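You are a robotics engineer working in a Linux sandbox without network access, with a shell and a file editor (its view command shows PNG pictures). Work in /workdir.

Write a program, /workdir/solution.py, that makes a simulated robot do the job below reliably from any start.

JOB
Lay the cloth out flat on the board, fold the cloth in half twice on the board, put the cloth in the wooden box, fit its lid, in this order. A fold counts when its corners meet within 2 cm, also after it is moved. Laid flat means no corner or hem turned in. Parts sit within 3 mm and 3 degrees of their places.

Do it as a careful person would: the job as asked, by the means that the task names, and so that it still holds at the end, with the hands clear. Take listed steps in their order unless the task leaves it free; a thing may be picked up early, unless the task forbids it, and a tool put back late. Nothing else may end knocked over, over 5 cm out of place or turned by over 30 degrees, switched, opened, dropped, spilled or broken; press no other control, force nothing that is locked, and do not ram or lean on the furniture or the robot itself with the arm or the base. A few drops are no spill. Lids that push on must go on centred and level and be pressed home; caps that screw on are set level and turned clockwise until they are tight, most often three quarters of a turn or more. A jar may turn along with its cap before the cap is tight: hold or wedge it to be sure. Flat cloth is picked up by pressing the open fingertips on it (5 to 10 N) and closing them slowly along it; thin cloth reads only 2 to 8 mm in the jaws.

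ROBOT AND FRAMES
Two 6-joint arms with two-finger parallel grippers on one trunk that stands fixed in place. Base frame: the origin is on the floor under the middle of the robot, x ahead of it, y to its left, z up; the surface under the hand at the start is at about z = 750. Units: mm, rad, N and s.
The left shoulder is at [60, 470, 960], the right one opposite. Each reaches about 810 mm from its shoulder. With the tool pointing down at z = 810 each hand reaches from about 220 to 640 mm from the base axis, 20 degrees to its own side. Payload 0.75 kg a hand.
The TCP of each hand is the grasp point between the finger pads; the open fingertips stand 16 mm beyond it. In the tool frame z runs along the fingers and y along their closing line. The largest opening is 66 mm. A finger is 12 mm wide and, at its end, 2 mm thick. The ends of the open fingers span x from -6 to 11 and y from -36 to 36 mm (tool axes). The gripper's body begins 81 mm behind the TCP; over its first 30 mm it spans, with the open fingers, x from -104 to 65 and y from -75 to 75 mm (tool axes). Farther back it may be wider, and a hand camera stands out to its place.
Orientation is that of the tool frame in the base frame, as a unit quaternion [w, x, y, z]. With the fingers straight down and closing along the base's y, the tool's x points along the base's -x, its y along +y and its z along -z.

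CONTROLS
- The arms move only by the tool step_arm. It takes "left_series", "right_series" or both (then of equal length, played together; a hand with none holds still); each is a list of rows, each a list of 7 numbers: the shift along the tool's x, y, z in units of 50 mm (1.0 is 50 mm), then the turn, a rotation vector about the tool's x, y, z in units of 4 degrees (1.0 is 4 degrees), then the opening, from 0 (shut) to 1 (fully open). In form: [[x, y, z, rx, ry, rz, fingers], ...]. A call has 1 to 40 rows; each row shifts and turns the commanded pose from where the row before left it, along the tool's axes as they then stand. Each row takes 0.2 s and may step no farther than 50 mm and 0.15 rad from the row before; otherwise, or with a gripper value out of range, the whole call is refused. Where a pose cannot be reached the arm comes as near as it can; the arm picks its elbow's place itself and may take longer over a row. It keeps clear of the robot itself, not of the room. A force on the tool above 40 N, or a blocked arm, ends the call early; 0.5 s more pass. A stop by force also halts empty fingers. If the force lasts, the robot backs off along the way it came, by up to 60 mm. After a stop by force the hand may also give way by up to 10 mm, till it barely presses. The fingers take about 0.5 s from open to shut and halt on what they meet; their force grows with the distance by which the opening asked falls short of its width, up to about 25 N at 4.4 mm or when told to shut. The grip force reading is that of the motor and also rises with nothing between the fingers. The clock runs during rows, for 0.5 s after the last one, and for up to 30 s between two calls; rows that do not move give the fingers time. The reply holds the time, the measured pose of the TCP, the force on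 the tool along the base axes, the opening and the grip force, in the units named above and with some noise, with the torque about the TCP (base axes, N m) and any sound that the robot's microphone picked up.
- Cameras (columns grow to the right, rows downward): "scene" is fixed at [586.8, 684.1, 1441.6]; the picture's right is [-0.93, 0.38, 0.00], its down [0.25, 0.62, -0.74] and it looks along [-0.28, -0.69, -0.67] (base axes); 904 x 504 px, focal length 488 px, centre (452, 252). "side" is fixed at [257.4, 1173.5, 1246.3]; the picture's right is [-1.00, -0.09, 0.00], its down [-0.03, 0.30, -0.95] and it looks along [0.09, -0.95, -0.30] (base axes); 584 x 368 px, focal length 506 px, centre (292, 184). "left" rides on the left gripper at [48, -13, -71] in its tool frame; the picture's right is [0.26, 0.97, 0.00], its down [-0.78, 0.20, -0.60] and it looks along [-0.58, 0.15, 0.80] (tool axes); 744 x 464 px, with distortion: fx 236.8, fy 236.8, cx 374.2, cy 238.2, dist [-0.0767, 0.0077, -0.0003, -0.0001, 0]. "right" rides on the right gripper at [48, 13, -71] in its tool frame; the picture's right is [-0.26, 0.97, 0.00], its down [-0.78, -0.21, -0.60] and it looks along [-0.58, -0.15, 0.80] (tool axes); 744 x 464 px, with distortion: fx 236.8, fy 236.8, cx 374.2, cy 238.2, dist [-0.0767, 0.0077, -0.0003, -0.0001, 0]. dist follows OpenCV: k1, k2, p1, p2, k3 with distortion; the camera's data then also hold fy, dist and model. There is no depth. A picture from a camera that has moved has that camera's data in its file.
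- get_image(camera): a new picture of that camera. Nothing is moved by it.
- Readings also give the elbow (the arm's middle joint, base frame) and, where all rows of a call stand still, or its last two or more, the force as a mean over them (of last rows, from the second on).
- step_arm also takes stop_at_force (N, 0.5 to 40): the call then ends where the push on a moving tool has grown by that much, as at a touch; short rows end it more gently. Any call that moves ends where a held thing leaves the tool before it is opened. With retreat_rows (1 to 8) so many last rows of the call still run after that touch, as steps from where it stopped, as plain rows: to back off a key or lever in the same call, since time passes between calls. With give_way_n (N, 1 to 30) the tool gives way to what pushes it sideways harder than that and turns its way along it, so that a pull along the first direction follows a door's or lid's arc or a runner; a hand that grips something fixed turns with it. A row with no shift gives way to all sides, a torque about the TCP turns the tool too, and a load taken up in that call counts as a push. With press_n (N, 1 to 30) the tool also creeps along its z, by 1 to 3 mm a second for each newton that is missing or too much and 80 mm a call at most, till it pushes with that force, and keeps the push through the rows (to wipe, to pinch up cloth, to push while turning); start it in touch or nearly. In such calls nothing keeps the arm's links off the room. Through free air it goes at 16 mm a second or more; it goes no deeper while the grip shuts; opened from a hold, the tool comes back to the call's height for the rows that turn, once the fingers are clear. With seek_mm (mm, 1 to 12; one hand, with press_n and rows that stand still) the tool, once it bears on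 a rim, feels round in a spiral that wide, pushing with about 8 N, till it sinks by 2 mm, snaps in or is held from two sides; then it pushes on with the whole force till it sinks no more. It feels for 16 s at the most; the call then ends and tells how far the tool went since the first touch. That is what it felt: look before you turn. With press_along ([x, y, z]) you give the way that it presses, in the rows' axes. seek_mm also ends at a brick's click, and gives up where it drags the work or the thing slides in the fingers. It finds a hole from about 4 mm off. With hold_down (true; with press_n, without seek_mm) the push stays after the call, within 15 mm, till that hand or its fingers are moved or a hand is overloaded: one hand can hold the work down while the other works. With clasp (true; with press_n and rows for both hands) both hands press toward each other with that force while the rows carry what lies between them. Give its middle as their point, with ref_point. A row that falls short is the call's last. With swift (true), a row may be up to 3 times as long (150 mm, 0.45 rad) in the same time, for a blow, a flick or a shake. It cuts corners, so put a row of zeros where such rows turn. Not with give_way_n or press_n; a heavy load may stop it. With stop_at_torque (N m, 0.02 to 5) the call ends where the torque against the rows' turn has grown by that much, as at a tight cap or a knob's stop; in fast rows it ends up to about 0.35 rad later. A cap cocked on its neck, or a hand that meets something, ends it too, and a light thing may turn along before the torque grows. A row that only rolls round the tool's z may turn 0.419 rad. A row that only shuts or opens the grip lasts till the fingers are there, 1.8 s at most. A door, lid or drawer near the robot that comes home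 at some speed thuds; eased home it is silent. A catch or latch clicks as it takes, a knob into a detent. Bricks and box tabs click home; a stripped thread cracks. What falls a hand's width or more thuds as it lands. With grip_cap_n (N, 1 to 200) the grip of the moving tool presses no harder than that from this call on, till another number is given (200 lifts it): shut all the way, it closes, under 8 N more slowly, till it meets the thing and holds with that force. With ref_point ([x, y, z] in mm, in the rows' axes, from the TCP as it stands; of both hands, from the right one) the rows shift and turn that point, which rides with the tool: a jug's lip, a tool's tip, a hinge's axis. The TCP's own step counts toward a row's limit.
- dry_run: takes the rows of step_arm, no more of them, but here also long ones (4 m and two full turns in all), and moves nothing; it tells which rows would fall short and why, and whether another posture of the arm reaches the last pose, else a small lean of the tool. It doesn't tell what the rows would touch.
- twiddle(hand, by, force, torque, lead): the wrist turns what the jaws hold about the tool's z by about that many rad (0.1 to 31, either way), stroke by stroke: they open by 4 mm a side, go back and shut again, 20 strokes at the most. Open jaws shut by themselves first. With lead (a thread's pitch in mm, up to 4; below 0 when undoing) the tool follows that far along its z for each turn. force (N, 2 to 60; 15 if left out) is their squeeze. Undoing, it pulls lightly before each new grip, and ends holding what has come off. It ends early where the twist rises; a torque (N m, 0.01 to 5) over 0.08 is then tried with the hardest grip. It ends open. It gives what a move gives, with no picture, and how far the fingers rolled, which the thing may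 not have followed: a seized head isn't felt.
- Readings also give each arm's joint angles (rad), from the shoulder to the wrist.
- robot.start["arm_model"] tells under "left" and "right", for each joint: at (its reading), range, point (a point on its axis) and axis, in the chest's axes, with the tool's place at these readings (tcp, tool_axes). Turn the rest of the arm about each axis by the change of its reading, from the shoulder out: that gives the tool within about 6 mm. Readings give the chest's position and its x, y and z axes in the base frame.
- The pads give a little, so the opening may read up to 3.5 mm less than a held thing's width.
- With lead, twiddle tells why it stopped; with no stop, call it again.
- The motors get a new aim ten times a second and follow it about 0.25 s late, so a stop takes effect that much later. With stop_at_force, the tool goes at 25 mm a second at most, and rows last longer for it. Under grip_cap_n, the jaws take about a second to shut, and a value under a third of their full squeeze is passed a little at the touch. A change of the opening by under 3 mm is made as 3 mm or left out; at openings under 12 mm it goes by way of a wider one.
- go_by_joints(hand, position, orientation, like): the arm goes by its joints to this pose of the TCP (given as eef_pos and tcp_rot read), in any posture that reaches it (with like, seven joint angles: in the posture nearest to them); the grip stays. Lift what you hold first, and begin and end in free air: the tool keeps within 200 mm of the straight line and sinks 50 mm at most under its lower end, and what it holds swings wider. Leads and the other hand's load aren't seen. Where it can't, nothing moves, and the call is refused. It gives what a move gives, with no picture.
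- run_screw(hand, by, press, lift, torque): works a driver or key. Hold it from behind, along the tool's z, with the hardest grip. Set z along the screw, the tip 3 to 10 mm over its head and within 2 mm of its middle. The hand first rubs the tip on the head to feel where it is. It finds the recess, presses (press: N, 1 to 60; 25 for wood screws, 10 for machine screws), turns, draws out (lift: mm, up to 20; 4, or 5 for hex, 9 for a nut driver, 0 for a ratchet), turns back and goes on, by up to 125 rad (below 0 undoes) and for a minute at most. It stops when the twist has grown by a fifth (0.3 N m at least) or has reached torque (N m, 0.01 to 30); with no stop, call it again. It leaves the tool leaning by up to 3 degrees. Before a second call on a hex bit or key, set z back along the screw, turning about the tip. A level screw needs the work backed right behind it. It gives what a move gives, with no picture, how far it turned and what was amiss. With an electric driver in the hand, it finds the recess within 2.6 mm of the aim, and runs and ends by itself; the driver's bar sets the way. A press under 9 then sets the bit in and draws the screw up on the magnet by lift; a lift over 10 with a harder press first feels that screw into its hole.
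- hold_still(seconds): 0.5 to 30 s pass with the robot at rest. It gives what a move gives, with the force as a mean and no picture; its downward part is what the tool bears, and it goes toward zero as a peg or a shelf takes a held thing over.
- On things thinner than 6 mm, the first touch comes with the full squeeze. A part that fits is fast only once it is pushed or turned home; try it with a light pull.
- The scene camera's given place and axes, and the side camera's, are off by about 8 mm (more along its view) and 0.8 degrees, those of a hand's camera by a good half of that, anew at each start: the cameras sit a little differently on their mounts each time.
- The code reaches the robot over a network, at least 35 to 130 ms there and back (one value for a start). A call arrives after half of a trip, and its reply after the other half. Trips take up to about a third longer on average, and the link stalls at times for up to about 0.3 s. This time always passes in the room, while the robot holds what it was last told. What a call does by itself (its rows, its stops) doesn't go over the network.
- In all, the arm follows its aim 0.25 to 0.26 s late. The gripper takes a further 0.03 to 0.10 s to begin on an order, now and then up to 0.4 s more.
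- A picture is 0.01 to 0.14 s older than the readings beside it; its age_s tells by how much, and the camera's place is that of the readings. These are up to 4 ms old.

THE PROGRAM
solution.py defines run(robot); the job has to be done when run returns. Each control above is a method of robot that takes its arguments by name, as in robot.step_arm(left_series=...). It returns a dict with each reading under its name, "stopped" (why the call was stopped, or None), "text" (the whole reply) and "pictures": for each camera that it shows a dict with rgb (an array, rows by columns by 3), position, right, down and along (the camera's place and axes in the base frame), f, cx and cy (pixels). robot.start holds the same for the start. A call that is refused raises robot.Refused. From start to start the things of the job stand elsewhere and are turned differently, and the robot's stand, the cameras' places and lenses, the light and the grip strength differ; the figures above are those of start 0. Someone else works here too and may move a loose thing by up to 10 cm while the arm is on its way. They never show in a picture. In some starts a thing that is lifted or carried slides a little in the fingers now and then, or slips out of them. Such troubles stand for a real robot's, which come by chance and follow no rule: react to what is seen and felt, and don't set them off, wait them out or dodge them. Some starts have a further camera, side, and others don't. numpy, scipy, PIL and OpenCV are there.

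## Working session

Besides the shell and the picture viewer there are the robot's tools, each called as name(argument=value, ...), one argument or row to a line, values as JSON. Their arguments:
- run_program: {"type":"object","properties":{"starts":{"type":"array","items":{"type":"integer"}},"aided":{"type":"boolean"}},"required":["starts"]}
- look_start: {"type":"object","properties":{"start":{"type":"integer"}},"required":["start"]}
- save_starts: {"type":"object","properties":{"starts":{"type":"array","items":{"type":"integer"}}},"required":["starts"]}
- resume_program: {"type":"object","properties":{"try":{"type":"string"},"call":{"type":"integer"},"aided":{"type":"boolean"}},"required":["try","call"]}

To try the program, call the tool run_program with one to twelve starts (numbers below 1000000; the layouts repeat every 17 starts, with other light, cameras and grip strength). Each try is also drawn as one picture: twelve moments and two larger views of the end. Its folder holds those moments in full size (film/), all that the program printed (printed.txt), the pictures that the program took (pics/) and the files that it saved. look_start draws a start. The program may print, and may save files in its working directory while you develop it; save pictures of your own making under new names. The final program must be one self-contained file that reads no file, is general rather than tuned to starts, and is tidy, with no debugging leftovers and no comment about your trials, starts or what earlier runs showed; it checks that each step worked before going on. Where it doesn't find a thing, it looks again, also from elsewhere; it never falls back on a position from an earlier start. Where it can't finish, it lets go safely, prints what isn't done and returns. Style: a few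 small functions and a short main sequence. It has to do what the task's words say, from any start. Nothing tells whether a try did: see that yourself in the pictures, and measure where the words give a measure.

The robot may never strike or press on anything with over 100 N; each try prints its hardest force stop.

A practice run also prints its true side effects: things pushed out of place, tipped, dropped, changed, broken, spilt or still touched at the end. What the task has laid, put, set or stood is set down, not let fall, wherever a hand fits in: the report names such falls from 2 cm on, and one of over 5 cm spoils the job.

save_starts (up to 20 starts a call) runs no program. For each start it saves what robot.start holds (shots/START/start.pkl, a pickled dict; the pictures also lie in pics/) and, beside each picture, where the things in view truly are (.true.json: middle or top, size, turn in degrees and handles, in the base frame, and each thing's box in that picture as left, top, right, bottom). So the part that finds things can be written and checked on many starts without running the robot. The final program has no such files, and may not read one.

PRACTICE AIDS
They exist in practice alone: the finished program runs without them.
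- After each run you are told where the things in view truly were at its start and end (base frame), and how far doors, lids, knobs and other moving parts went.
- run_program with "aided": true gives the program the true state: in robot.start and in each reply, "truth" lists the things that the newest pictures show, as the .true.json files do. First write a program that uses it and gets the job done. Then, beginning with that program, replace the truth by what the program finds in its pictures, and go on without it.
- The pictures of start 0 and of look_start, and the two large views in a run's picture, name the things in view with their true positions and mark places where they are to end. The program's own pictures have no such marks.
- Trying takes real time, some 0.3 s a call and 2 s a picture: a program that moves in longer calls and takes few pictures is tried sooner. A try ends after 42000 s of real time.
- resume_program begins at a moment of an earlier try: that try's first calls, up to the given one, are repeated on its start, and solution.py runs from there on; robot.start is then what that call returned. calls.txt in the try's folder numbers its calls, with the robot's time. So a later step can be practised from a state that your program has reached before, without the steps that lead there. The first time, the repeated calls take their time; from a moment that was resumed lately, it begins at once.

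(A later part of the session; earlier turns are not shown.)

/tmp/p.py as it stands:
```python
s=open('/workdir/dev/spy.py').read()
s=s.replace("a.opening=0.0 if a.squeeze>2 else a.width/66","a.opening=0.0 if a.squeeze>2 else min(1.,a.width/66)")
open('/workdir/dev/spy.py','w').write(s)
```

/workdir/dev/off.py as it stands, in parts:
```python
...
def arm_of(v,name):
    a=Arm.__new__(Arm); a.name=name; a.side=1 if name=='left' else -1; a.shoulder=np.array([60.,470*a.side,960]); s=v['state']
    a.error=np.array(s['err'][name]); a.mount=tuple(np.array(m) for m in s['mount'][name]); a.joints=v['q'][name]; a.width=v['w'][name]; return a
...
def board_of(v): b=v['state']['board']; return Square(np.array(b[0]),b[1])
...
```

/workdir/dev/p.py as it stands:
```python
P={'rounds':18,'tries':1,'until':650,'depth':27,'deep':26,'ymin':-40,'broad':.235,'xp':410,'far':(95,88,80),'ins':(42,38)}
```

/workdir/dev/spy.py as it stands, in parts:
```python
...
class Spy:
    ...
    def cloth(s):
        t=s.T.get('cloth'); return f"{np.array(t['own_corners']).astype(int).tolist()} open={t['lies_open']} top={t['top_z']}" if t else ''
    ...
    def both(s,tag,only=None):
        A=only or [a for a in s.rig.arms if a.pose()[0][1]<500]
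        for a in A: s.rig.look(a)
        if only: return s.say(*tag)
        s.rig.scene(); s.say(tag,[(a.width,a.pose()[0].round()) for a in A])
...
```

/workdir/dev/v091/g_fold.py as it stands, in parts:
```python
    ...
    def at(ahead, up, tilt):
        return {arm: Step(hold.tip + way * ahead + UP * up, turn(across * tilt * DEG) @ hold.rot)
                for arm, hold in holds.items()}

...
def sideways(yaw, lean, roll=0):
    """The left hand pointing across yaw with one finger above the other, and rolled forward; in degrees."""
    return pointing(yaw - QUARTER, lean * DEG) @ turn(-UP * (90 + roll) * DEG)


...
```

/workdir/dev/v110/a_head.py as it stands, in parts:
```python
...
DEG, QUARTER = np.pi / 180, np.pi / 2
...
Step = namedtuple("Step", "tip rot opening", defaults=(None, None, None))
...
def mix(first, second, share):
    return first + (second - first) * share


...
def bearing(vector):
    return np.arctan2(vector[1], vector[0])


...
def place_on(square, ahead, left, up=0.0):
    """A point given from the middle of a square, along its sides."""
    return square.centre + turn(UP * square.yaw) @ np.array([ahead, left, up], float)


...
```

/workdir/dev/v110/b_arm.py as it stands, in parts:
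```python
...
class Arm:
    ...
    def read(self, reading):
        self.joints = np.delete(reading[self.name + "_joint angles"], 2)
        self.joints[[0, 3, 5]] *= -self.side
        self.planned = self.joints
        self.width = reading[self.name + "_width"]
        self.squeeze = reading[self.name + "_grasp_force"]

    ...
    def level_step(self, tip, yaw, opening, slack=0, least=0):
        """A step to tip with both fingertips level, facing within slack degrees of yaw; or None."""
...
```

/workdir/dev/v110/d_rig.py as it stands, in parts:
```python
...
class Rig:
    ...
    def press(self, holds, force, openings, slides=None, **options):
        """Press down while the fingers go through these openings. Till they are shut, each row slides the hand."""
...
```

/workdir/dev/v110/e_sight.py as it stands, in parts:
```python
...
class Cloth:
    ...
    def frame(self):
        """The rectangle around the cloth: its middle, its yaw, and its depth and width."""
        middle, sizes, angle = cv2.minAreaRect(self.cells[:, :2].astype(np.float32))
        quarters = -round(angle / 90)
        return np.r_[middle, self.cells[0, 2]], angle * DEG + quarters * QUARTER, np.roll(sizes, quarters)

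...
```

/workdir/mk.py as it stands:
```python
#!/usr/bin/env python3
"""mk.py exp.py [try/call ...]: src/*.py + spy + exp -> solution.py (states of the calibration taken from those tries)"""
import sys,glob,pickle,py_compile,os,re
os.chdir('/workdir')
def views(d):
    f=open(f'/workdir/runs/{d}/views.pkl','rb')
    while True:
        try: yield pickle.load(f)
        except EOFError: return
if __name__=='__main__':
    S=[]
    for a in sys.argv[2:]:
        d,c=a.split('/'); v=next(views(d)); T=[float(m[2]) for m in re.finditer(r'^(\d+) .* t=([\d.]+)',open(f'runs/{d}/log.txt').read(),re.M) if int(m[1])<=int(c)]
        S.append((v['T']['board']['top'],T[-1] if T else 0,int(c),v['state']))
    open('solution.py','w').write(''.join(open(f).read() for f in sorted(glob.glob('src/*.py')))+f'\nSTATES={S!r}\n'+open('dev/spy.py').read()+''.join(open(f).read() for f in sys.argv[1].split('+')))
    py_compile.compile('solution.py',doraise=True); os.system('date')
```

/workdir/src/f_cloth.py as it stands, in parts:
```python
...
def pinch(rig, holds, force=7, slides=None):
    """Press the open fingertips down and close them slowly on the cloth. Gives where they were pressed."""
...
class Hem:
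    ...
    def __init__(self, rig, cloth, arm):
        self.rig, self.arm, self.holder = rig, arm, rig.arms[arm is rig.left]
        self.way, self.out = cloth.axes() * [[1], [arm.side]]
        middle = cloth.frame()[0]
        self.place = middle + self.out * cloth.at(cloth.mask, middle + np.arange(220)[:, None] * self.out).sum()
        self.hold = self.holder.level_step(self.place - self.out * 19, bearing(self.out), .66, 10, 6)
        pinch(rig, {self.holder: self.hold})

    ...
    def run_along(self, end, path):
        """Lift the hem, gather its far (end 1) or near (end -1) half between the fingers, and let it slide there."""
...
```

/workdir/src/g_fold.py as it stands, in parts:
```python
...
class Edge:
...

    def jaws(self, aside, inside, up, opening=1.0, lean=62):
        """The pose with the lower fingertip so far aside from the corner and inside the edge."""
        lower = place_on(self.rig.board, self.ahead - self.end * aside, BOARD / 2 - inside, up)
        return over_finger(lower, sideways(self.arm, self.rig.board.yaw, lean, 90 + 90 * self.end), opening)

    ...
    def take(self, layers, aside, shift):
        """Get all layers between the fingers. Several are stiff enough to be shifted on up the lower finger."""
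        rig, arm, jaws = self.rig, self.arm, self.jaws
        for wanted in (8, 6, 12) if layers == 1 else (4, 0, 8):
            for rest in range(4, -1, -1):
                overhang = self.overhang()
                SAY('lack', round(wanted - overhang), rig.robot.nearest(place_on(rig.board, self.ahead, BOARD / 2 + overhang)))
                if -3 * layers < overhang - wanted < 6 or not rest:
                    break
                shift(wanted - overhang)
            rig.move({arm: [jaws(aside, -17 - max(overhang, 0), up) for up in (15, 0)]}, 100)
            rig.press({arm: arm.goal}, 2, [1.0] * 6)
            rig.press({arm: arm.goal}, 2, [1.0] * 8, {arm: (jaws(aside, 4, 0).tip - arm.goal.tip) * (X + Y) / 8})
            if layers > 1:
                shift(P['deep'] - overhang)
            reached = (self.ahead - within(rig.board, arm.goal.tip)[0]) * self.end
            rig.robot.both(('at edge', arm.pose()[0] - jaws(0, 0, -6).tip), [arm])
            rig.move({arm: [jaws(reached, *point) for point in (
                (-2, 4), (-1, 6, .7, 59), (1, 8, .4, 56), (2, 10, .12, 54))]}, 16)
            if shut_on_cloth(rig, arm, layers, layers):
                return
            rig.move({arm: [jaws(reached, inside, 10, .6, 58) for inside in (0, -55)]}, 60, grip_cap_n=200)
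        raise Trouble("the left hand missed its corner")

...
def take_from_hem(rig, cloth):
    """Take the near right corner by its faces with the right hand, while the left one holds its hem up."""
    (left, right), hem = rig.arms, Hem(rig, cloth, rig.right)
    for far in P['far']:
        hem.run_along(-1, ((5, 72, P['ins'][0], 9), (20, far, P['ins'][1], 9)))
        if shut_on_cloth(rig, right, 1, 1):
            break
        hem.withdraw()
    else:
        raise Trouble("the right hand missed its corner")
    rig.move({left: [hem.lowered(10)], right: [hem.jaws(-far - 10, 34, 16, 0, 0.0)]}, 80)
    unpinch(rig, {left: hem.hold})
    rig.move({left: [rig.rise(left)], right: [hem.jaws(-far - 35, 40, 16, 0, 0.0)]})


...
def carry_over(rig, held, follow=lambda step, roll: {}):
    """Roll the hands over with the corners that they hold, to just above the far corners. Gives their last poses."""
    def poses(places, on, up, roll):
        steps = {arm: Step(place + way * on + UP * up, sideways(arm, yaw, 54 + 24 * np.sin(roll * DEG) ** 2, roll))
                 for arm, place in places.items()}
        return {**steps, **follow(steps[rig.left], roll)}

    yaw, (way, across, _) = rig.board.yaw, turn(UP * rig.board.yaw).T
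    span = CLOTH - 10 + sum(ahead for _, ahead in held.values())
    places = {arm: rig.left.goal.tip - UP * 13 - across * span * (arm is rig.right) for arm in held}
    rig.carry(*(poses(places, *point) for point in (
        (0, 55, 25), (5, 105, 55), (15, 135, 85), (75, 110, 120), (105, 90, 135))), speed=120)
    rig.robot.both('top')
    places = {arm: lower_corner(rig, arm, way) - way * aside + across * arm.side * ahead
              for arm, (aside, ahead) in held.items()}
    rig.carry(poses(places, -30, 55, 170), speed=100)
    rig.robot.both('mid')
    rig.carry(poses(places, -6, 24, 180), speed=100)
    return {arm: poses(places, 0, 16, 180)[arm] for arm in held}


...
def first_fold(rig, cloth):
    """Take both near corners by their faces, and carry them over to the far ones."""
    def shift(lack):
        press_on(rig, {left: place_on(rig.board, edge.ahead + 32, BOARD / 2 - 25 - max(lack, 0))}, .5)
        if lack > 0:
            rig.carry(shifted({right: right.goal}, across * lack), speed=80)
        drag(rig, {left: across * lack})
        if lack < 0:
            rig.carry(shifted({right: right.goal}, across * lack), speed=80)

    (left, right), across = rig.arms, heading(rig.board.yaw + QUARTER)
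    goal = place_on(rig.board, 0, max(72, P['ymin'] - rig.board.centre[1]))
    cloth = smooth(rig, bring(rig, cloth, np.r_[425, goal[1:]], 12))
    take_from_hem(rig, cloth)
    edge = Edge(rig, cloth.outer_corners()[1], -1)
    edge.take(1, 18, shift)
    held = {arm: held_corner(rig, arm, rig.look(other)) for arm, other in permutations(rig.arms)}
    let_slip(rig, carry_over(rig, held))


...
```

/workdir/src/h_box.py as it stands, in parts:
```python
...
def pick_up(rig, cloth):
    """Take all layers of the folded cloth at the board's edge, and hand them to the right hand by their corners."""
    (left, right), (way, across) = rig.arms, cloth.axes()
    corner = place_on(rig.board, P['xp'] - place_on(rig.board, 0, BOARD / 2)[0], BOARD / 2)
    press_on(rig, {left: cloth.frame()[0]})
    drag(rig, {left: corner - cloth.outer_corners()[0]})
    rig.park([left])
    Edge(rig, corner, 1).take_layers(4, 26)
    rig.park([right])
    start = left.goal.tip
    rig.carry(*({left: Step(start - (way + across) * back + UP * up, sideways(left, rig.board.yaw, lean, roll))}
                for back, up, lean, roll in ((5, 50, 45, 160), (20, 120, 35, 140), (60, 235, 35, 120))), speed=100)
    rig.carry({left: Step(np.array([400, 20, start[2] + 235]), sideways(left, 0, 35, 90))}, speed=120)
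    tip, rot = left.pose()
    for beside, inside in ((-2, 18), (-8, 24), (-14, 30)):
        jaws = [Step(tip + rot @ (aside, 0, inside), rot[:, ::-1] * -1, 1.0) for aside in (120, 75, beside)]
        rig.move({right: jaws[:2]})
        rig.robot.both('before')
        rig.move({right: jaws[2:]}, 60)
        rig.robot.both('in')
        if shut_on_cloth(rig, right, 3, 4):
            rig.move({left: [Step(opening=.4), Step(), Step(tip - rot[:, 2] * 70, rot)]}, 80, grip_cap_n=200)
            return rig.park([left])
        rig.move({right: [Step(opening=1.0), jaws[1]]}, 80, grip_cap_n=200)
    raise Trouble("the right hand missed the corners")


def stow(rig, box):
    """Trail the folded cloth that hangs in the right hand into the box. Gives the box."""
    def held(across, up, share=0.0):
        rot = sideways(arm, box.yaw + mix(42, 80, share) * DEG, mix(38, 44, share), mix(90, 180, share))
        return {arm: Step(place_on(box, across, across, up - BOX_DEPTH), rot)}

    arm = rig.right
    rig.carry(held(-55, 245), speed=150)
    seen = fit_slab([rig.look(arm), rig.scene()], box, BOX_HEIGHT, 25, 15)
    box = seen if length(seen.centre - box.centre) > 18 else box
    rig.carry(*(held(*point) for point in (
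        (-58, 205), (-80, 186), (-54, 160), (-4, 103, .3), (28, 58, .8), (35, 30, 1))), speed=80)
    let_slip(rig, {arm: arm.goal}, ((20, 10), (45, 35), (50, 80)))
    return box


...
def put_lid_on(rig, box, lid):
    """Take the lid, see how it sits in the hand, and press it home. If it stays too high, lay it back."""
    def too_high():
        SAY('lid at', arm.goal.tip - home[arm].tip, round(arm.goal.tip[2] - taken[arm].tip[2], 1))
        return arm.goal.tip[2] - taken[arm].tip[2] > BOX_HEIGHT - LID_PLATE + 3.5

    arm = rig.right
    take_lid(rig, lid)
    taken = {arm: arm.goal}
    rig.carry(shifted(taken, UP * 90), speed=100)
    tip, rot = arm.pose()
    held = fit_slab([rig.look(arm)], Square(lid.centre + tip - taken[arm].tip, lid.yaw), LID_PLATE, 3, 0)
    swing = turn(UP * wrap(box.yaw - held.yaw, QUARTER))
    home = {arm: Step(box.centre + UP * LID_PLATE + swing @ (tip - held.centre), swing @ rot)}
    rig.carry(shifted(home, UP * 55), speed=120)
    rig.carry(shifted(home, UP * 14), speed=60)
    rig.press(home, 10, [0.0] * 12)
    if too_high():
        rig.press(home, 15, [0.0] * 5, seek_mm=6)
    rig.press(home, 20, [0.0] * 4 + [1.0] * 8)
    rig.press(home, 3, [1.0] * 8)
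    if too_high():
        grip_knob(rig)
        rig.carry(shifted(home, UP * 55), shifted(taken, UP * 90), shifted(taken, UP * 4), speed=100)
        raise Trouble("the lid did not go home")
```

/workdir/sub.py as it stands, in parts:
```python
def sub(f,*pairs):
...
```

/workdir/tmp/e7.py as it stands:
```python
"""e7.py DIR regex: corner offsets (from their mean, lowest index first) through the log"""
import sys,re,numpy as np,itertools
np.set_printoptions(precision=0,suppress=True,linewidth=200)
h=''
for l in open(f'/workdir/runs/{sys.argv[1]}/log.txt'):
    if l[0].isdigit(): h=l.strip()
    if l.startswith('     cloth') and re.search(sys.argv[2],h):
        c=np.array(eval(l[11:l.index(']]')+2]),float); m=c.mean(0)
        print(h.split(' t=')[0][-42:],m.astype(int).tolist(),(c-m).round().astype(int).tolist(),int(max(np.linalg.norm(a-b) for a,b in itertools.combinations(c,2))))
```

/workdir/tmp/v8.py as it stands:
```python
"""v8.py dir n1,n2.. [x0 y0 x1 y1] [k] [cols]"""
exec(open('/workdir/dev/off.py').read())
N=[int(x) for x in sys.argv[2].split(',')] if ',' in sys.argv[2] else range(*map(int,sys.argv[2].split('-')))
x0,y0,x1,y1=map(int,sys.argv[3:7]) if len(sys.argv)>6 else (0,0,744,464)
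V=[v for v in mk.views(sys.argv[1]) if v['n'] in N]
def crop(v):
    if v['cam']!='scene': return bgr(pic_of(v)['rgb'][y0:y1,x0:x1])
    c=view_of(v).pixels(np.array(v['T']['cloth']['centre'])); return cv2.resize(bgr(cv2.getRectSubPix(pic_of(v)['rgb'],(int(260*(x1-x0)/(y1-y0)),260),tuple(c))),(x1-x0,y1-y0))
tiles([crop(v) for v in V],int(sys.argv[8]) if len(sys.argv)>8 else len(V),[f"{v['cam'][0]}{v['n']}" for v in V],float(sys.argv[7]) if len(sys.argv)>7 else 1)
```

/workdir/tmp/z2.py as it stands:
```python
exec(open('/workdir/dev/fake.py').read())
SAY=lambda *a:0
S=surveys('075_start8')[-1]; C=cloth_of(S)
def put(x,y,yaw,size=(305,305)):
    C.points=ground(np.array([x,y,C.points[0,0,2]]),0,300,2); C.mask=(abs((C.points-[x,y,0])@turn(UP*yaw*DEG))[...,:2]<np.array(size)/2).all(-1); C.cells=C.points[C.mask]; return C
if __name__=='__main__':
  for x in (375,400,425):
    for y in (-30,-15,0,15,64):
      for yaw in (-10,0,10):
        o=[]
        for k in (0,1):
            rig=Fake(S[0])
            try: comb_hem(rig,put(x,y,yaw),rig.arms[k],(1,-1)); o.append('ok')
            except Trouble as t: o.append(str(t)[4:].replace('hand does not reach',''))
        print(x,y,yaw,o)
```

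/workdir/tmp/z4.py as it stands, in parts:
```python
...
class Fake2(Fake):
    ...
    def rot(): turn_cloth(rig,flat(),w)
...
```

```bash
cd /workdir && cat tmp/z4.py | head -48; python - <<'E'
exec(open('/workdir/dev/off.py').read())
v=next(mk.views('110_start5')); a=arm_of(v,'left'); a.error*=0
for x in (360,380,400,425):
    r=[]
    for slack in (10,20):
        ys=[y for y in range(-100,-260,-4) if a.level_step(np.array([x,y,752.]),-QUARTER,.66,slack,6)]
        s=a.level_step(np.array([x,ys[-1],752.]),-QUARTER,.66,slack,6); r.append((ys[-1],round(np.arccos(-s.rot[2,2])/DEG)))
    print(x,r)
for d in sorted(glob.glob('runs/1[01][07]_start*')):
    try: print(d[9:],board_of(next(mk.views(d[5:]))).centre[:2].round(),end='; ')
    except: pass
E
```

```text
import sys,json; __name__='x'
exec(open('/workdir/tmp/z2.py').read()); exec(open('/workdir/dev/p.py').read())
class V0: place=np.array([300.,0,1000])
Bot.in_hand=Bot.offsets=lambda *a:0
class Fake2(Fake):
    def look(s,a): return V0
    def scene(s): return V0
    def press(s,holds,force,openings,slides=None,**k):
        Fake.press(s,holds,force,openings)
        for a in holds:
            if slides:
                a.goal=Step(a.goal.tip+slides[a]*sum(o>0 for o in openings),a.goal.rot)
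                if not a.reaches(*a.goal[:2]): print('UNREACHED press',a.name,a.goal.tip,end=' ')
grip_knob=lambda r:0; Cloth=lambda *a:C; held_corner=lambda *a:(25,-25); fit_slab=lambda v,r,*a:r
_lc=lower_corner; lower_corner=lambda r,a,w:_lc(r,a,w)-w*45
Edge.overhang=lambda e:(e.rig.move({e.arm:[e.jaws(90,-50,90),e.jaws(90,-40,45)]}),5)[1]; shut_on_cloth=lambda *a:1
for n in range(17):
    if n==4: n=21
    f=glob.glob(f'/workdir/shots/{n}/pics/*scene.true.json')[0]; T=json.load(open(f)); T={t['name']:t for t in (T if isinstance(T,list) else T['things'])}
    g=lambda t:t['yaw']*DEG
    rig=Fake2(S[0]); z=rig.board.centre[2]; B=rig.board=Square(np.array([*T['board']['top'][:2],z]),wrap(g(T['board']),QUARTER)); print(n,B.centre[:2],round(B.yaw/DEG),end=' ')
    w=work_place(rig); yaw=B.yaw/DEG
    box=Square(place_on(B,-91,-350,39),B.yaw); lid=Square(np.array([*T['wooden lid']['centre'][:2],z+8]),wrap(g(T['wooden lid']),QUARTER))
    def attempt(rig,action,cloth,*a):
        action(rig,cloth,*a)
        if action is slide_cloth: return put(*a[0][:2],yaw,cloth.frame()[2])
        if action is turn_cloth: return put(*a[0][:2],yaw,cloth.frame()[2][::-1])
        return cloth
    def flat(): return put(*w[:2],yaw,(315,315))
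    def two():
        goal=place_on(B,0,max(72,P['ymin']-B.centre[1]))
        p=turn_strip(rig,put(445,goal[1]-20,yaw,(157,320))); second_fold(rig,put(p[0],p[1],yaw,(315,160)))
    def three():
        p=place_on(B,np.clip(418-place_on(B,0,170)[0],-25,45)+25,150)
        pick_up(rig,put(*p[:2],yaw,(160,160))); stow(rig,box)
    def comb():
        c=tidy(rig,put(*w[:2],yaw,(298,298)),1); bring(rig,put(*open_place(rig)[:2],yaw,(315,315)),work_place(rig,25,25),16)
    def rot(): turn_cloth(rig,flat(),w)
    def s0(): stretch_hem(rig,flat(),0)
    def s1(): stretch_hem(rig,flat(),1)
    def s2(): stretch_hem(rig,flat(),2)
    def s3(): stretch_hem(rig,flat(),3)
    def one(): first_fold(rig,flat())
    for f in (comb,rot,s0,s1,s2,s3,one,two,three,lambda:put_lid_on(rig,box,lid)):
        try: f()
        except Trouble as t:
            if 'knob' not in str(t) and 'home' not in str(t): print('\n   ',f.__name__,t,[x.name+':'+x.line[:30] for x in traceback.extract_tb(t.__traceback__)[2:-1] if x.name[0]!='<'][-3:],end=' ')
    print()
360 [(-184, 45), (-192, 45)]
380 [(-172, 45), (-180, 45)]
400 [(-160, 45), (-168, 45)]
425 [(-144, 45), (-156, 45)]
start0 [401. -72.]; start1 [ 437. -150.]; start10 [403. -35.]; start11 [430. -75.]; start12 [390. -81.]; start14 [447. -93.]; start15 [ 374. -141.]; start2 [422. -32.]; start3 [ 458. -143.]; start5 [429. -79.]; start7 [368. -64.]; start8 [376. -12.]; start0 [400. -76.]; start11 [430. -75.]; start13 [409. -95.]; start14 [446. -93.]; start15 [ 374. -143.]; start16 [391.  -3.]; start2 [423. -34.]; start3 [ 456. -143.]; start5 [429. -77.]; start6 [441. -95.]; start7 [367. -66.]; start9 [395. -65.]; 
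```

```bash
cd /workdir && python - <<'E'
from sub import sub
sub('src/f_cloth.py',
('        middle = cloth.frame()[0]\n        self.place','        pinch(rig, {self.holder'),'''        for self.nearer in range(0, 60, 10):
            middle = cloth.frame()[0] - self.way * self.nearer
            self.place = middle + self.out * cloth.at(cloth.mask, middle + np.arange(220)[:, None] * self.out).sum()
            self.hold = self.holder.level_step(self.place - self.out * 19, bearing(self.out), .66, 10, 6)
            if self.hold:
                break
''')
sub('src/g_fold.py',
'''    for far in P['far']:
        hem.run_along(-1, ((5, 72, P['ins'][0], 9),''','''    SAY('tent', hem.nearer)
    for far in np.array(P['far']) - hem.nearer:
        hem.run_along(-1, ((5, mix(50, far, .5), P['ins'][0], 9),''','np.r_[425, goal[1:]]','np.r_[412, goal[1:]]')
E
sed -i "s/'ymin':-40/'ymin':-36/" dev/p.py; python tmp/z4.py | grep -E -B1 'UNRE|one|two|three|Err|comb' | head -20
```

```text
9 [394. -67.] 1 
10 [402. -34.] 7   UNREACHED left [256.1 166.2 777.8] take
  UNREACHED left [256.1 166.2 762.8] take
```

```bash
cd /workdir && python - <<'E'
from sub import sub
sub('src/g_fold.py','np.r_[412, goal[1:]]','np.r_[411 + 150 * abs(rig.board.yaw), goal[1:]]')
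E
python tmp/z4.py | grep -E -B1 'UNRE|one|two|three|Err|comb' | head; sed -n 372,382p runs/110_start5/log.txt | cut -c1-100; ./mk.py dev/p.py+dev/e35.py 110_start5/121
```

```text
    s3 a hand does not reach the place that it needs ['stretch_hem:', 'press_on:'] 
    one a hand does not reach the place that it needs ['take_from_hem:', '__init__:', 'pinch:'] 
--
    s3 a hand does not reach the place that it needs ['stretch_hem:', 'press_on:'] 
    one a hand does not reach the place that it needs ['take_from_hem:', '__init__:', 'pinch:'] 
--
    s3 a hand does not reach the place that it needs ['stretch_hem:', 'press_on:'] 
    one a hand does not reach the place that it needs ['take_from_hem:', '__init__:', 'pinch:'] 
--
    s3 a hand does not reach the place that it needs ['stretch_hem:', 'press_on:'] 
118 go_by_joints first_fold/bring/attempt/find_cloth/survey/anchor t=241.1 
     r [ 444.8 -121.5  752.2] e=[-0.4 -0.4 -0.4] F=[0.1, -0.4, 1.0] w=65.9 g=0.1 lean=30 tilt=-1.0 f
119  first_fold/bring/attempt/find_cloth/survey t=244.2 
     l [ 427.6  145.1 1117.3] e=[1.2 1.  1.6] F=[0.3, -0.3, -3.1] w=65.9 g=0.1 lean=16 tilt=3.1 face
     r [ 428.3 -236.6 1114.5] e=[ 1.9 -0.7 -1.3] F=[0.0, 0.4, -3.4] w=65.9 g=0.1 lean=16 tilt=-2.8 f
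     cloth [[576, 162, 745], [267, 140, 745], [292, -172, 746], [596, -149, 748]] open=0.98 top=755.
120 pic left first_fold/bring/attempt/find_cloth/survey/look
121 pic right first_fold/bring/attempt/find_cloth/survey/look
## flat? 0.98 [316. 312. 317. 307.] [8. 3. 4. 1.]
122  first_fold/take_from_hem/__init__/pinch/park t=248.3 
     r [ 360.7 -530.5 1029.2] e=[ 0.7 -0.5 -0.8] F=[6.4, -1.2, 3.7] w=65.9 g=0.1 lean=0 tilt=-0.1 fa
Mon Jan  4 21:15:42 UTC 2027
```

resume_program(
  try="110_start5",
  call=121,
  aided=true,
)

```text
start 5: the program ran to its end; ended at 326 s after 58 calls; force stops 0; side effects: none; picture: runs/111_start5/film.png
truly, at the start (base frame, mm): cloth middle [425.0, 282.0, 755.0], its own corners [[371.0, 321.0, 740.0], [341.0, 250.0, 742.0], [534.0, 302.0, 740.0], [398.0, 356.0, 741.0]], 24% lying open; board top [431.0, -74.0, 745.0], turned -85.0 degrees; cloth box top [370.0, -430.0, 745.0], turned -85.0 degrees; wooden lid middle [656.0, -426.0, 761.0], turned 100.0 degrees; wooden box middle [370.0, -430.0, 761.0], turned -85.0 degrees
truly, at the end (base frame, mm): cloth middle [455.0, -12.0, 748.0], its own corners [[527.0, 143.0, 746.0], [522.0, 148.0, 746.0], [537.0, -162.0, 748.0], [529.0, -170.0, 746.0]], 50% lying open; board top [431.0, -74.0, 745.0], turned -85.0 degrees; cloth box top [370.0, -430.0, 745.0], turned -85.0 degrees; wooden lid middle [656.0, -426.0, 761.0], turned 100.0 degrees; wooden box middle [370.0, -430.0, 761.0], turned -85.0 degrees
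```

```bash
cd /workdir && ./pt; python tmp/e5.py 111 all first_fold left,right
```

```text
#127 start [[576,162,745],[267,140,745],[292,-172,746],[596,-149,748]] open=0.98 top=755.0
#132 tent 30 [[573,153,746],[266,128,747],[312,-185,746],[587,-159,747]] open=0.93 top=762.0
#139 bit 2.2 0.6 [[52,-28,-42]] [[575,148,746],[265,123,747],[327,-180,764],[565,-168,748]] open=0.88 top=797.0
#142 gripped 1.8 10.2 [[31,-2,-48]] [[575,148,746],[265,124,747],[328,-172,794],[568,-167,748]] open=0.88 top=796.0
#148 lack -3 [ 1. 2. -1] [[572,149,746],[266,133,746],[289,-166,796],[583,-162,748]] open=0.95 top=796.0
#152 at edge [22.1 4.8 -0.6] [[572,149,746],[266,133,747],[289,-166,796],[583,-162,748]] open=0.95 top=796.0
#156 gripped 1.9 11.0 [[24,-1,-10]] [[572,149,746],[268,127,768],[289,-166,796],[583,-162,748]] open=0.95 top=796.0
#157 held 26 -9 [ 3. -7] [[24,-1,-10]] [[572,149,746],[268,127,768],[289,-166,796],[583,-162,748]] open=0.95 top=796.0
#158 held 35 -49 [-2. 4] [[24,1,-48]] [[572,149,746],[268,127,768],[289,-166,796],[583,-162,748]] open=0.95 top=796.0
#162 top [1.8,[395,128,835],1.8,[ 413,-108,835]] [[526,143,746],[411,136,857],[434,-134,885],[527,-170,747]] open=0.57 top=885.0
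#163 lower [-1. 5] [[526,143,746],[411,136,857],[434,-134,885],[527,-170,747]] open=0.57 top=885.0
#164 lower [-1. 2] [[526,143,746],[411,136,857],[434,-134,885],[527,-170,747]] open=0.57 top=885.0
#168 mid [1.8,[470,127,802],1.8,[ 456,-120,802]] [[526,143,746],[490,140,814],[499,-155,832],[527,-170,747]] open=0.51 top=832.0
#173 'laid',[[0.6,0.2,1.7],[2.3,1.4,1.3]] [1.8,[499,129,763],1.8,[ 487,-118,763]] [[527,143,746],[519,144,773],[530,-155,788],[528,-170,747]] open=0.49 top=789.0
#179 end OFF [7,11] [318.1 154. 320.3 152.2] [[527,143,746],[522,148,746],[537,-162,748],[529,-170,746]] open=0.5 top=760.0
l122 l126 r127 r139 r142 l148 l152 l156 r157 l158 l160 r161 s162 l163 r164 l166 r167 s168 l171 r172 s173 l178 r179 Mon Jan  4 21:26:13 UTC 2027
5 left held 35 -49 [-2.  4.] [[25.0, 1.0, -49.0]]
5 right held 26 -9 [ 3. -7.] [[24.0, -2.0, -11.0]]
```

```bash
cd /workdir && python tmp/v8.py 111_start5 139,142,158,161,172,179 100 0 644 400 .8 3; python tmp/z4.py | grep -E -B3 'UNRE|one|two|three|Err|comb' | grep -E '^[0-9]|one|UNRE'
```

```text
0 [398. -69.] -1 
1 [ 434. -149.] -1 
    one a hand does not reach the place that it needs ['take_from_hem:', '__init__:', 'pinch:'] 
2 [421. -32.] -1 
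3 [ 454. -141.] -1 
    one a hand does not reach the place that it needs ['take_from_hem:', '__init__:', 'pinch:'] 
5 [431. -74.] 5 
6 [438. -94.] 6 
    one a hand does not reach the place that it needs ['take_from_hem:', '__init__:', 'pinch:'] 
14 [450. -93.] -3 
15 [ 374. -134.] -4 
    one a hand does not reach the place that it needs ['take_from_hem:', '__init__:', 'pinch:'] 
```

View /workdir/tmp/a.png

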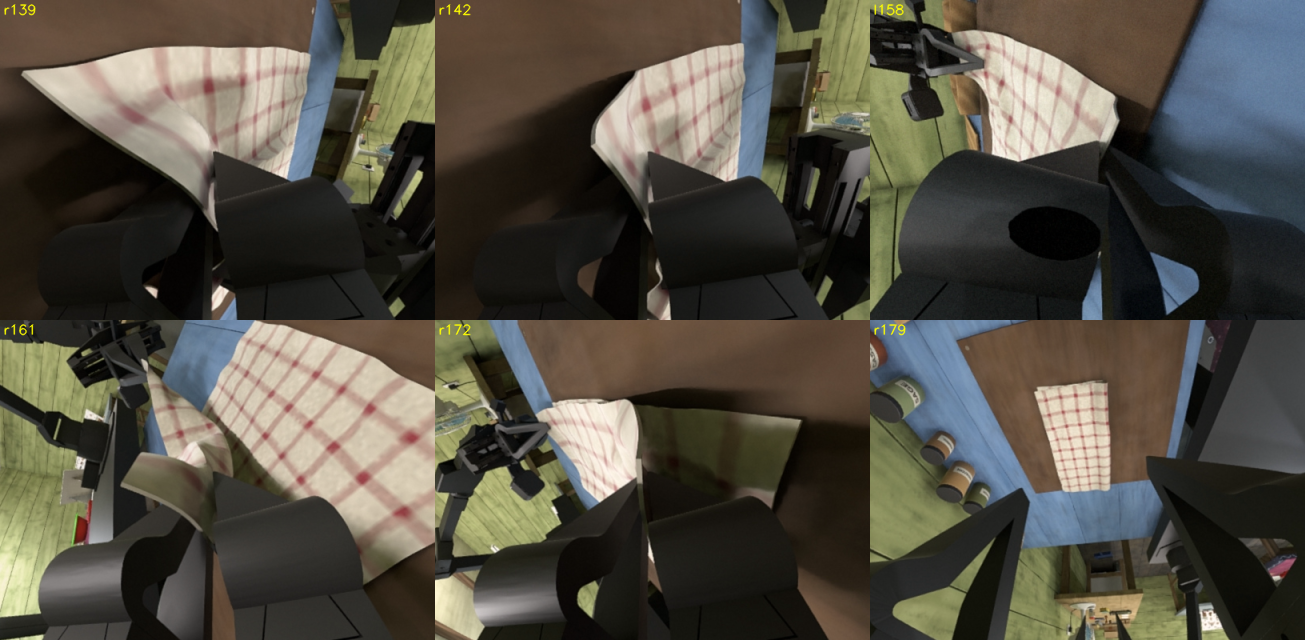

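```bash
cd /workdir
sed -i "s/'far':(95,88,80),'ins':(42,38)/'far':(98,92,85),'ins':(35,26)/" dev/p.py
python - <<'E'
from sub import sub
sub('src/f_cloth.py','bearing(self.out), .66, 10, 6)','bearing(self.out), .66, 10 + self.nearer // 40 * 10, 6)')
E
python tmp/z4.py | grep -E -B3 'UNRE|one|two|three|Err|comb' | grep -E '^[0-9]|one|UNRE'; cat dev/e40.py; grep -n 'pick_up' runs/110_start5/log.txt | head -1;  grep -n 'find_box' runs/110_start5/log.txt | head -1; grep -E 'stop|force' runs/110_start7/log.txt | head -5 | cut -c1-200
```

```text
def run(robot):
    spy=Spy(robot); rig=attach(spy,Rig(spy))
    try:
        box=Square(place_on(rig.board,-91,-350,39),rig.board.yaw); box=fit_slab(look_down(rig,box.centre),box,BOX_HEIGHT,25,70)
        pick_up(rig,check_fold(rig,place_on(rig.board,30,130),CLOTH/2,CLOTH/2))
        box=stow(rig,box)
        cloth=Cloth(look_down(rig,box.centre),box.centre,rig.board,200)
        SAY('in box',round(cloth.share,2),off_centre(box,cloth.cells).max().round(),rig.robot.offsets())
    except Exception: import traceback; spy.say(traceback.format_exc()[-400:])
    print(' '*3000)
799:286  pick_up/press_on t=546.3 
766:268 go_by_joints find_box_and_lid/park/anchor t=513.3 
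359  put_lid_on/press t=690.6 stopped in row 5 (right hand): the force on the tool passed its limit at 40 N (the readings are from after the stop); the commanded pose is now the measured one
```

```bash
cd /workdir && python - <<'E'
from sub import sub
sub('src/g_fold.py',
'opening=1.0, lean=62):','opening=1.0, lean=62, roll=0):',
'lean, 90 + 90 * self.end), opening)','lean, 90 + (90 - roll) * self.end), opening)',
'''(-2, 4), (-1, 6, .7, 59), (1, 8, .4, 56), (2, 10, .12, 54))]}, 16)''','''(-2, 4), (-1, 6, .7, 59, roll / 3), (1, 8, .4, 56, roll / 1.5), (2, 10, .12, 54, roll))]}, 16)''',
'''        rig, arm, jaws = self.rig, self.arm, self.jaws
''','''        rig, arm, jaws, roll = self.rig, self.arm, self.jaws, P['tilt'] * (layers == 4)
''')
sub('src/h_box.py',
('    def held(across, up, share','        return {arm: Step(place_on(box'),'''    def held(across, up, yaw=42, lean=38, roll=90):
        rot = sideways(arm, box.yaw + yaw * DEG, lean, roll)
''',
'(-4, 103, .3), (28, 58, .8), (35, 30, 1))), speed=80)',"*P['lay'])), speed=80)",
'((5, 50, 45, 160),','((5, 50, 45, 150),')
E
cat >> dev/p.py <<'E'
P.update(tilt=20,lay=((-4,103,53,45,115),(26,66,70,57,142),(37,52,80,58,152),(35,30,80,44,158)))
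E
python tmp/z4.py | grep -E -B3 'UNRE|one|two|three|Err|comb' | grep -E '^[0-9]|one|three|UNRE'; python tmp/e7.py 109_start2 'pick_up|stow' | sed 's/, /,/g' | awk 'NR==1||/shut|let_slip/'; ./mk.py dev/p.py+dev/e40.py 097_start2/373 110_start5/267
```

```text
387  pick_up/press_on/press [543,172,744] [[-5,6,-5],[7,-6,11],[-3,2,-3],[0,-2,-4]] 23
03  pick_up/take_layers/take/shut_on_cloth [397,163,769] [[-4,3,-8],[0,-6,10],[4,3,4],[1,0,-8]] 20
17  pick_up/take_layers/take/shut_on_cloth [399,182,756] [[-4,25,-22],[4,-10,8],[3,-8,8],[-2,-6,8]] 46
36  pick_up/take_layers/take/shut_on_cloth [398,171,764] [[-6,4,-2],[3,-7,1],[4,-1,1],[-1,4,-1]] 14
450  pick_up/shut_on_cloth [397,-4,1009] [[5,6,-1],[-4,-6,-2],[-3,-4,2],[2,3,0]] 15
458  stow/let_slip [399,-318,797] [[1,2,-7],[-1,-4,5],[0,0,5],[-1,2,-2]] 14
461  stow/let_slip [398,-313,791] [[4,1,-4],[-6,-1,2],[-1,0,3],[4,0,-1]] 11
462  stow/let_slip [416,-304,745] [[4,6,-6],[-8,-4,7],[-1,-3,1],[4,1,-3]] 20
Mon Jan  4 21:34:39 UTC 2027
```

resume_program(
  try="110_start5",
  call=267,
  aided=true,
)

```text
start 5: the program ran to its end; ended at 641 s after 70 calls; force stops 0; side effects: none; picture: runs/112_start5/film.png
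truly, at the start (base frame, mm): cloth middle [425.0, 282.0, 755.0], its own corners [[371.0, 321.0, 740.0], [341.0, 250.0, 742.0], [534.0, 302.0, 740.0], [398.0, 356.0, 741.0]], 24% lying open; board top [431.0, -74.0, 745.0], turned -85.0 degrees; cloth box top [370.0, -430.0, 745.0], turned -85.0 degrees; wooden lid middle [656.0, -426.0, 761.0], turned 100.0 degrees; wooden box middle [370.0, -430.0, 761.0], turned -85.0 degrees
truly, at the end (base frame, mm): cloth middle [389.0, -421.0, 750.0], its own corners [[446.0, -342.0, 751.0], [449.0, -339.0, 749.0], [453.0, -333.0, 747.0], [454.0, -332.0, 746.0]], 26% lying open; board top [431.0, -74.0, 745.0], turned -85.0 degrees; cloth box top [370.0, -430.0, 745.0], turned -85.0 degrees; wooden lid middle [656.0, -426.0, 761.0], turned 100.0 degrees; wooden box middle [370.0, -430.0, 761.0], turned -85.0 degrees
```

```bash
cd /workdir && ./pt 112 'gripped|box|Tro|check' | cut -c1-110; python tmp/e7.py 112_start5 'pick_up|stow' | sed 's/, /,/g'
```

```text
#280 check 157.5 157.5 [ 4. -1. -2. 0] 0.25 OFF [4,5,6,7,7,10] [[526,133,751],[524,136,749],[524,143,747],[528
#306 gripped 4.5 10.6 [[23,7,-16],[22,6,-18],[21,4,-22],[25,0,-16]] [[399,132,785],[398,134,785],[398,139,785]
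#320 gripped 3.5 12.5 [[36,-1,-26],[38,0,-25],[42,1,-25],[36,4,-31]] [[400,16,1019],[401,18,1020],[403,20,1024
#337 in box 0.25 100.0 OFF [1,4,7,9,12,13] [[446,-342,751],[449,-339,749],[453,-333,747],[454,-332,746]] open=
l268 r269 r272 r274 r276 l279 r280 l290 l295 l302 l306 l312 r313 s314 l316 r317 s318 r320 r324 s325 r328 s329 
282  pick_up/press_on/press [525,136,748] [[1,-5,3],[-2,-1,1],[-2,5,-1],[2,0,-2]] 11
283  pick_up/drag/press [427,153,745] [[0,-4,6],[-2,-1,2],[-2,5,-2],[2,-1,-6]] 12
284  pick_up/drag/press [402,137,748] [[0,-5,3],[-2,-1,1],[-2,5,-1],[2,0,-2]] 10
285 go_by_joints pick_up/park/anchor [402,138,748] [[0,-4,3],[-2,-1,1],[-2,5,-1],[2,0,-2]] 10
287  pick_up/take_layers/press_on [402,138,748] [[0,-4,4],[-2,-1,0],[-2,6,-2],[2,0,-2]] 11
288  pick_up/take_layers/press_on/press [403,142,748] [[1,-4,4],[-1,-2,1],[-2,6,-2],[3,0,-3]] 12
ck_up/take_layers/take/<lambda>/drag/press [403,141,748] [[0,-4,4],[-1,-1,1],[-2,5,-2],[3,0,-3]] 11
ck_up/take_layers/take/<lambda>/drag/press [402,137,748] [[0,-4,4],[-1,-2,0],[-2,6,-2],[3,0,-2]] 11
ck_up/take_layers/take/<lambda>/drag/press [402,136,748] [[1,-4,4],[-1,-2,0],[-2,6,-2],[3,0,-2]] 11
ck_up/take_layers/take/<lambda>/drag/press [408,142,748] [[0,-4,4],[-2,-2,1],[-2,6,-2],[2,0,-3]] 11
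ck_up/take_layers/take/<lambda>/drag/press [410,147,748] [[1,-4,4],[-1,-1,0],[-1,6,0],[2,0,-4]] 11
ck_up/take_layers/take/<lambda>/drag/press [405,151,750] [[0,-4,5],[-2,-1,0],[-2,5,-1],[2,0,-4]] 11
_by_joints pick_up/take_layers/take/anchor [405,151,749] [[0,-4,4],[-2,-1,0],[-2,5,-1],[2,0,-4]] 10
304  pick_up/take_layers/take [399,136,782] [[-2,-5,2],[0,0,0],[-2,4,2],[4,2,-4]] 11
05  pick_up/take_layers/take/shut_on_cloth [399,135,783] [[0,-3,1],[-2,-1,1],[-2,4,1],[4,1,-4]] 7
309  pick_up/carry [330,60,1020] [[-2,-3,-1],[-3,0,0],[-1,3,3],[6,0,-1]] 9
310  pick_up/carry [400,15,1021] [[-3,-1,-2],[-2,2,-1],[1,3,3],[4,-4,1]] 8
311  pick_up [400,15,1021] [[-3,-1,-2],[-2,2,-1],[1,3,3],[4,-4,1]] 8
319  pick_up/shut_on_cloth [402,16,1021] [[-2,0,-2],[-2,2,-1],[0,4,3],[4,-4,1]] 8
321  pick_up [404,15,1020] [[-13,-1,-2],[-7,1,0],[6,3,4],[13,-4,-1]] 26
323  stow/carry [309,-479,1033] [[-6,-10,-2],[-3,-3,0],[-3,5,2],[13,9,0]] 27
326  stow/carry [420,-355,806] [[-8,-6,6],[-4,-2,4],[3,7,-4],[9,1,-6]] 22
327  stow/let_slip [420,-355,805] [[-8,-6,6],[-4,-2,3],[3,6,-3],[9,0,-7]] 22
330  stow/let_slip [423,-361,808] [[-12,-5,7],[-5,-1,3],[4,5,-1],[13,0,-8]] 29
331  stow/let_slip [450,-336,748] [[-4,-6,3],[-2,-2,1],[2,4,-1],[4,4,-2]] 13
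```

```bash
cd /workdir
python - <<'E'
from sub import sub
sub('src/h_box.py','rig.press(home, 15, [0.0] * 5, seek_mm=6)','rig.press(home, 22, [0.0] * 5, seek_mm=6)','rig.press(home, 20, [0.0] * 4','rig.press(home, 15, [0.0] * 4')
sub('src/g_fold.py','hem.jaws(-far - 10, 34, 16','hem.jaws(-far - 10, 28, 16','hem.jaws(-far - 35, 40, 16','hem.jaws(-far - 35, 36, 16',
"    rig.robot.both('top')\n",'',"    rig.robot.both('mid')\n",'')
E
./mk.py dev/p.py+dev/e20.py
```

```text
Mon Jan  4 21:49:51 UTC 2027
```

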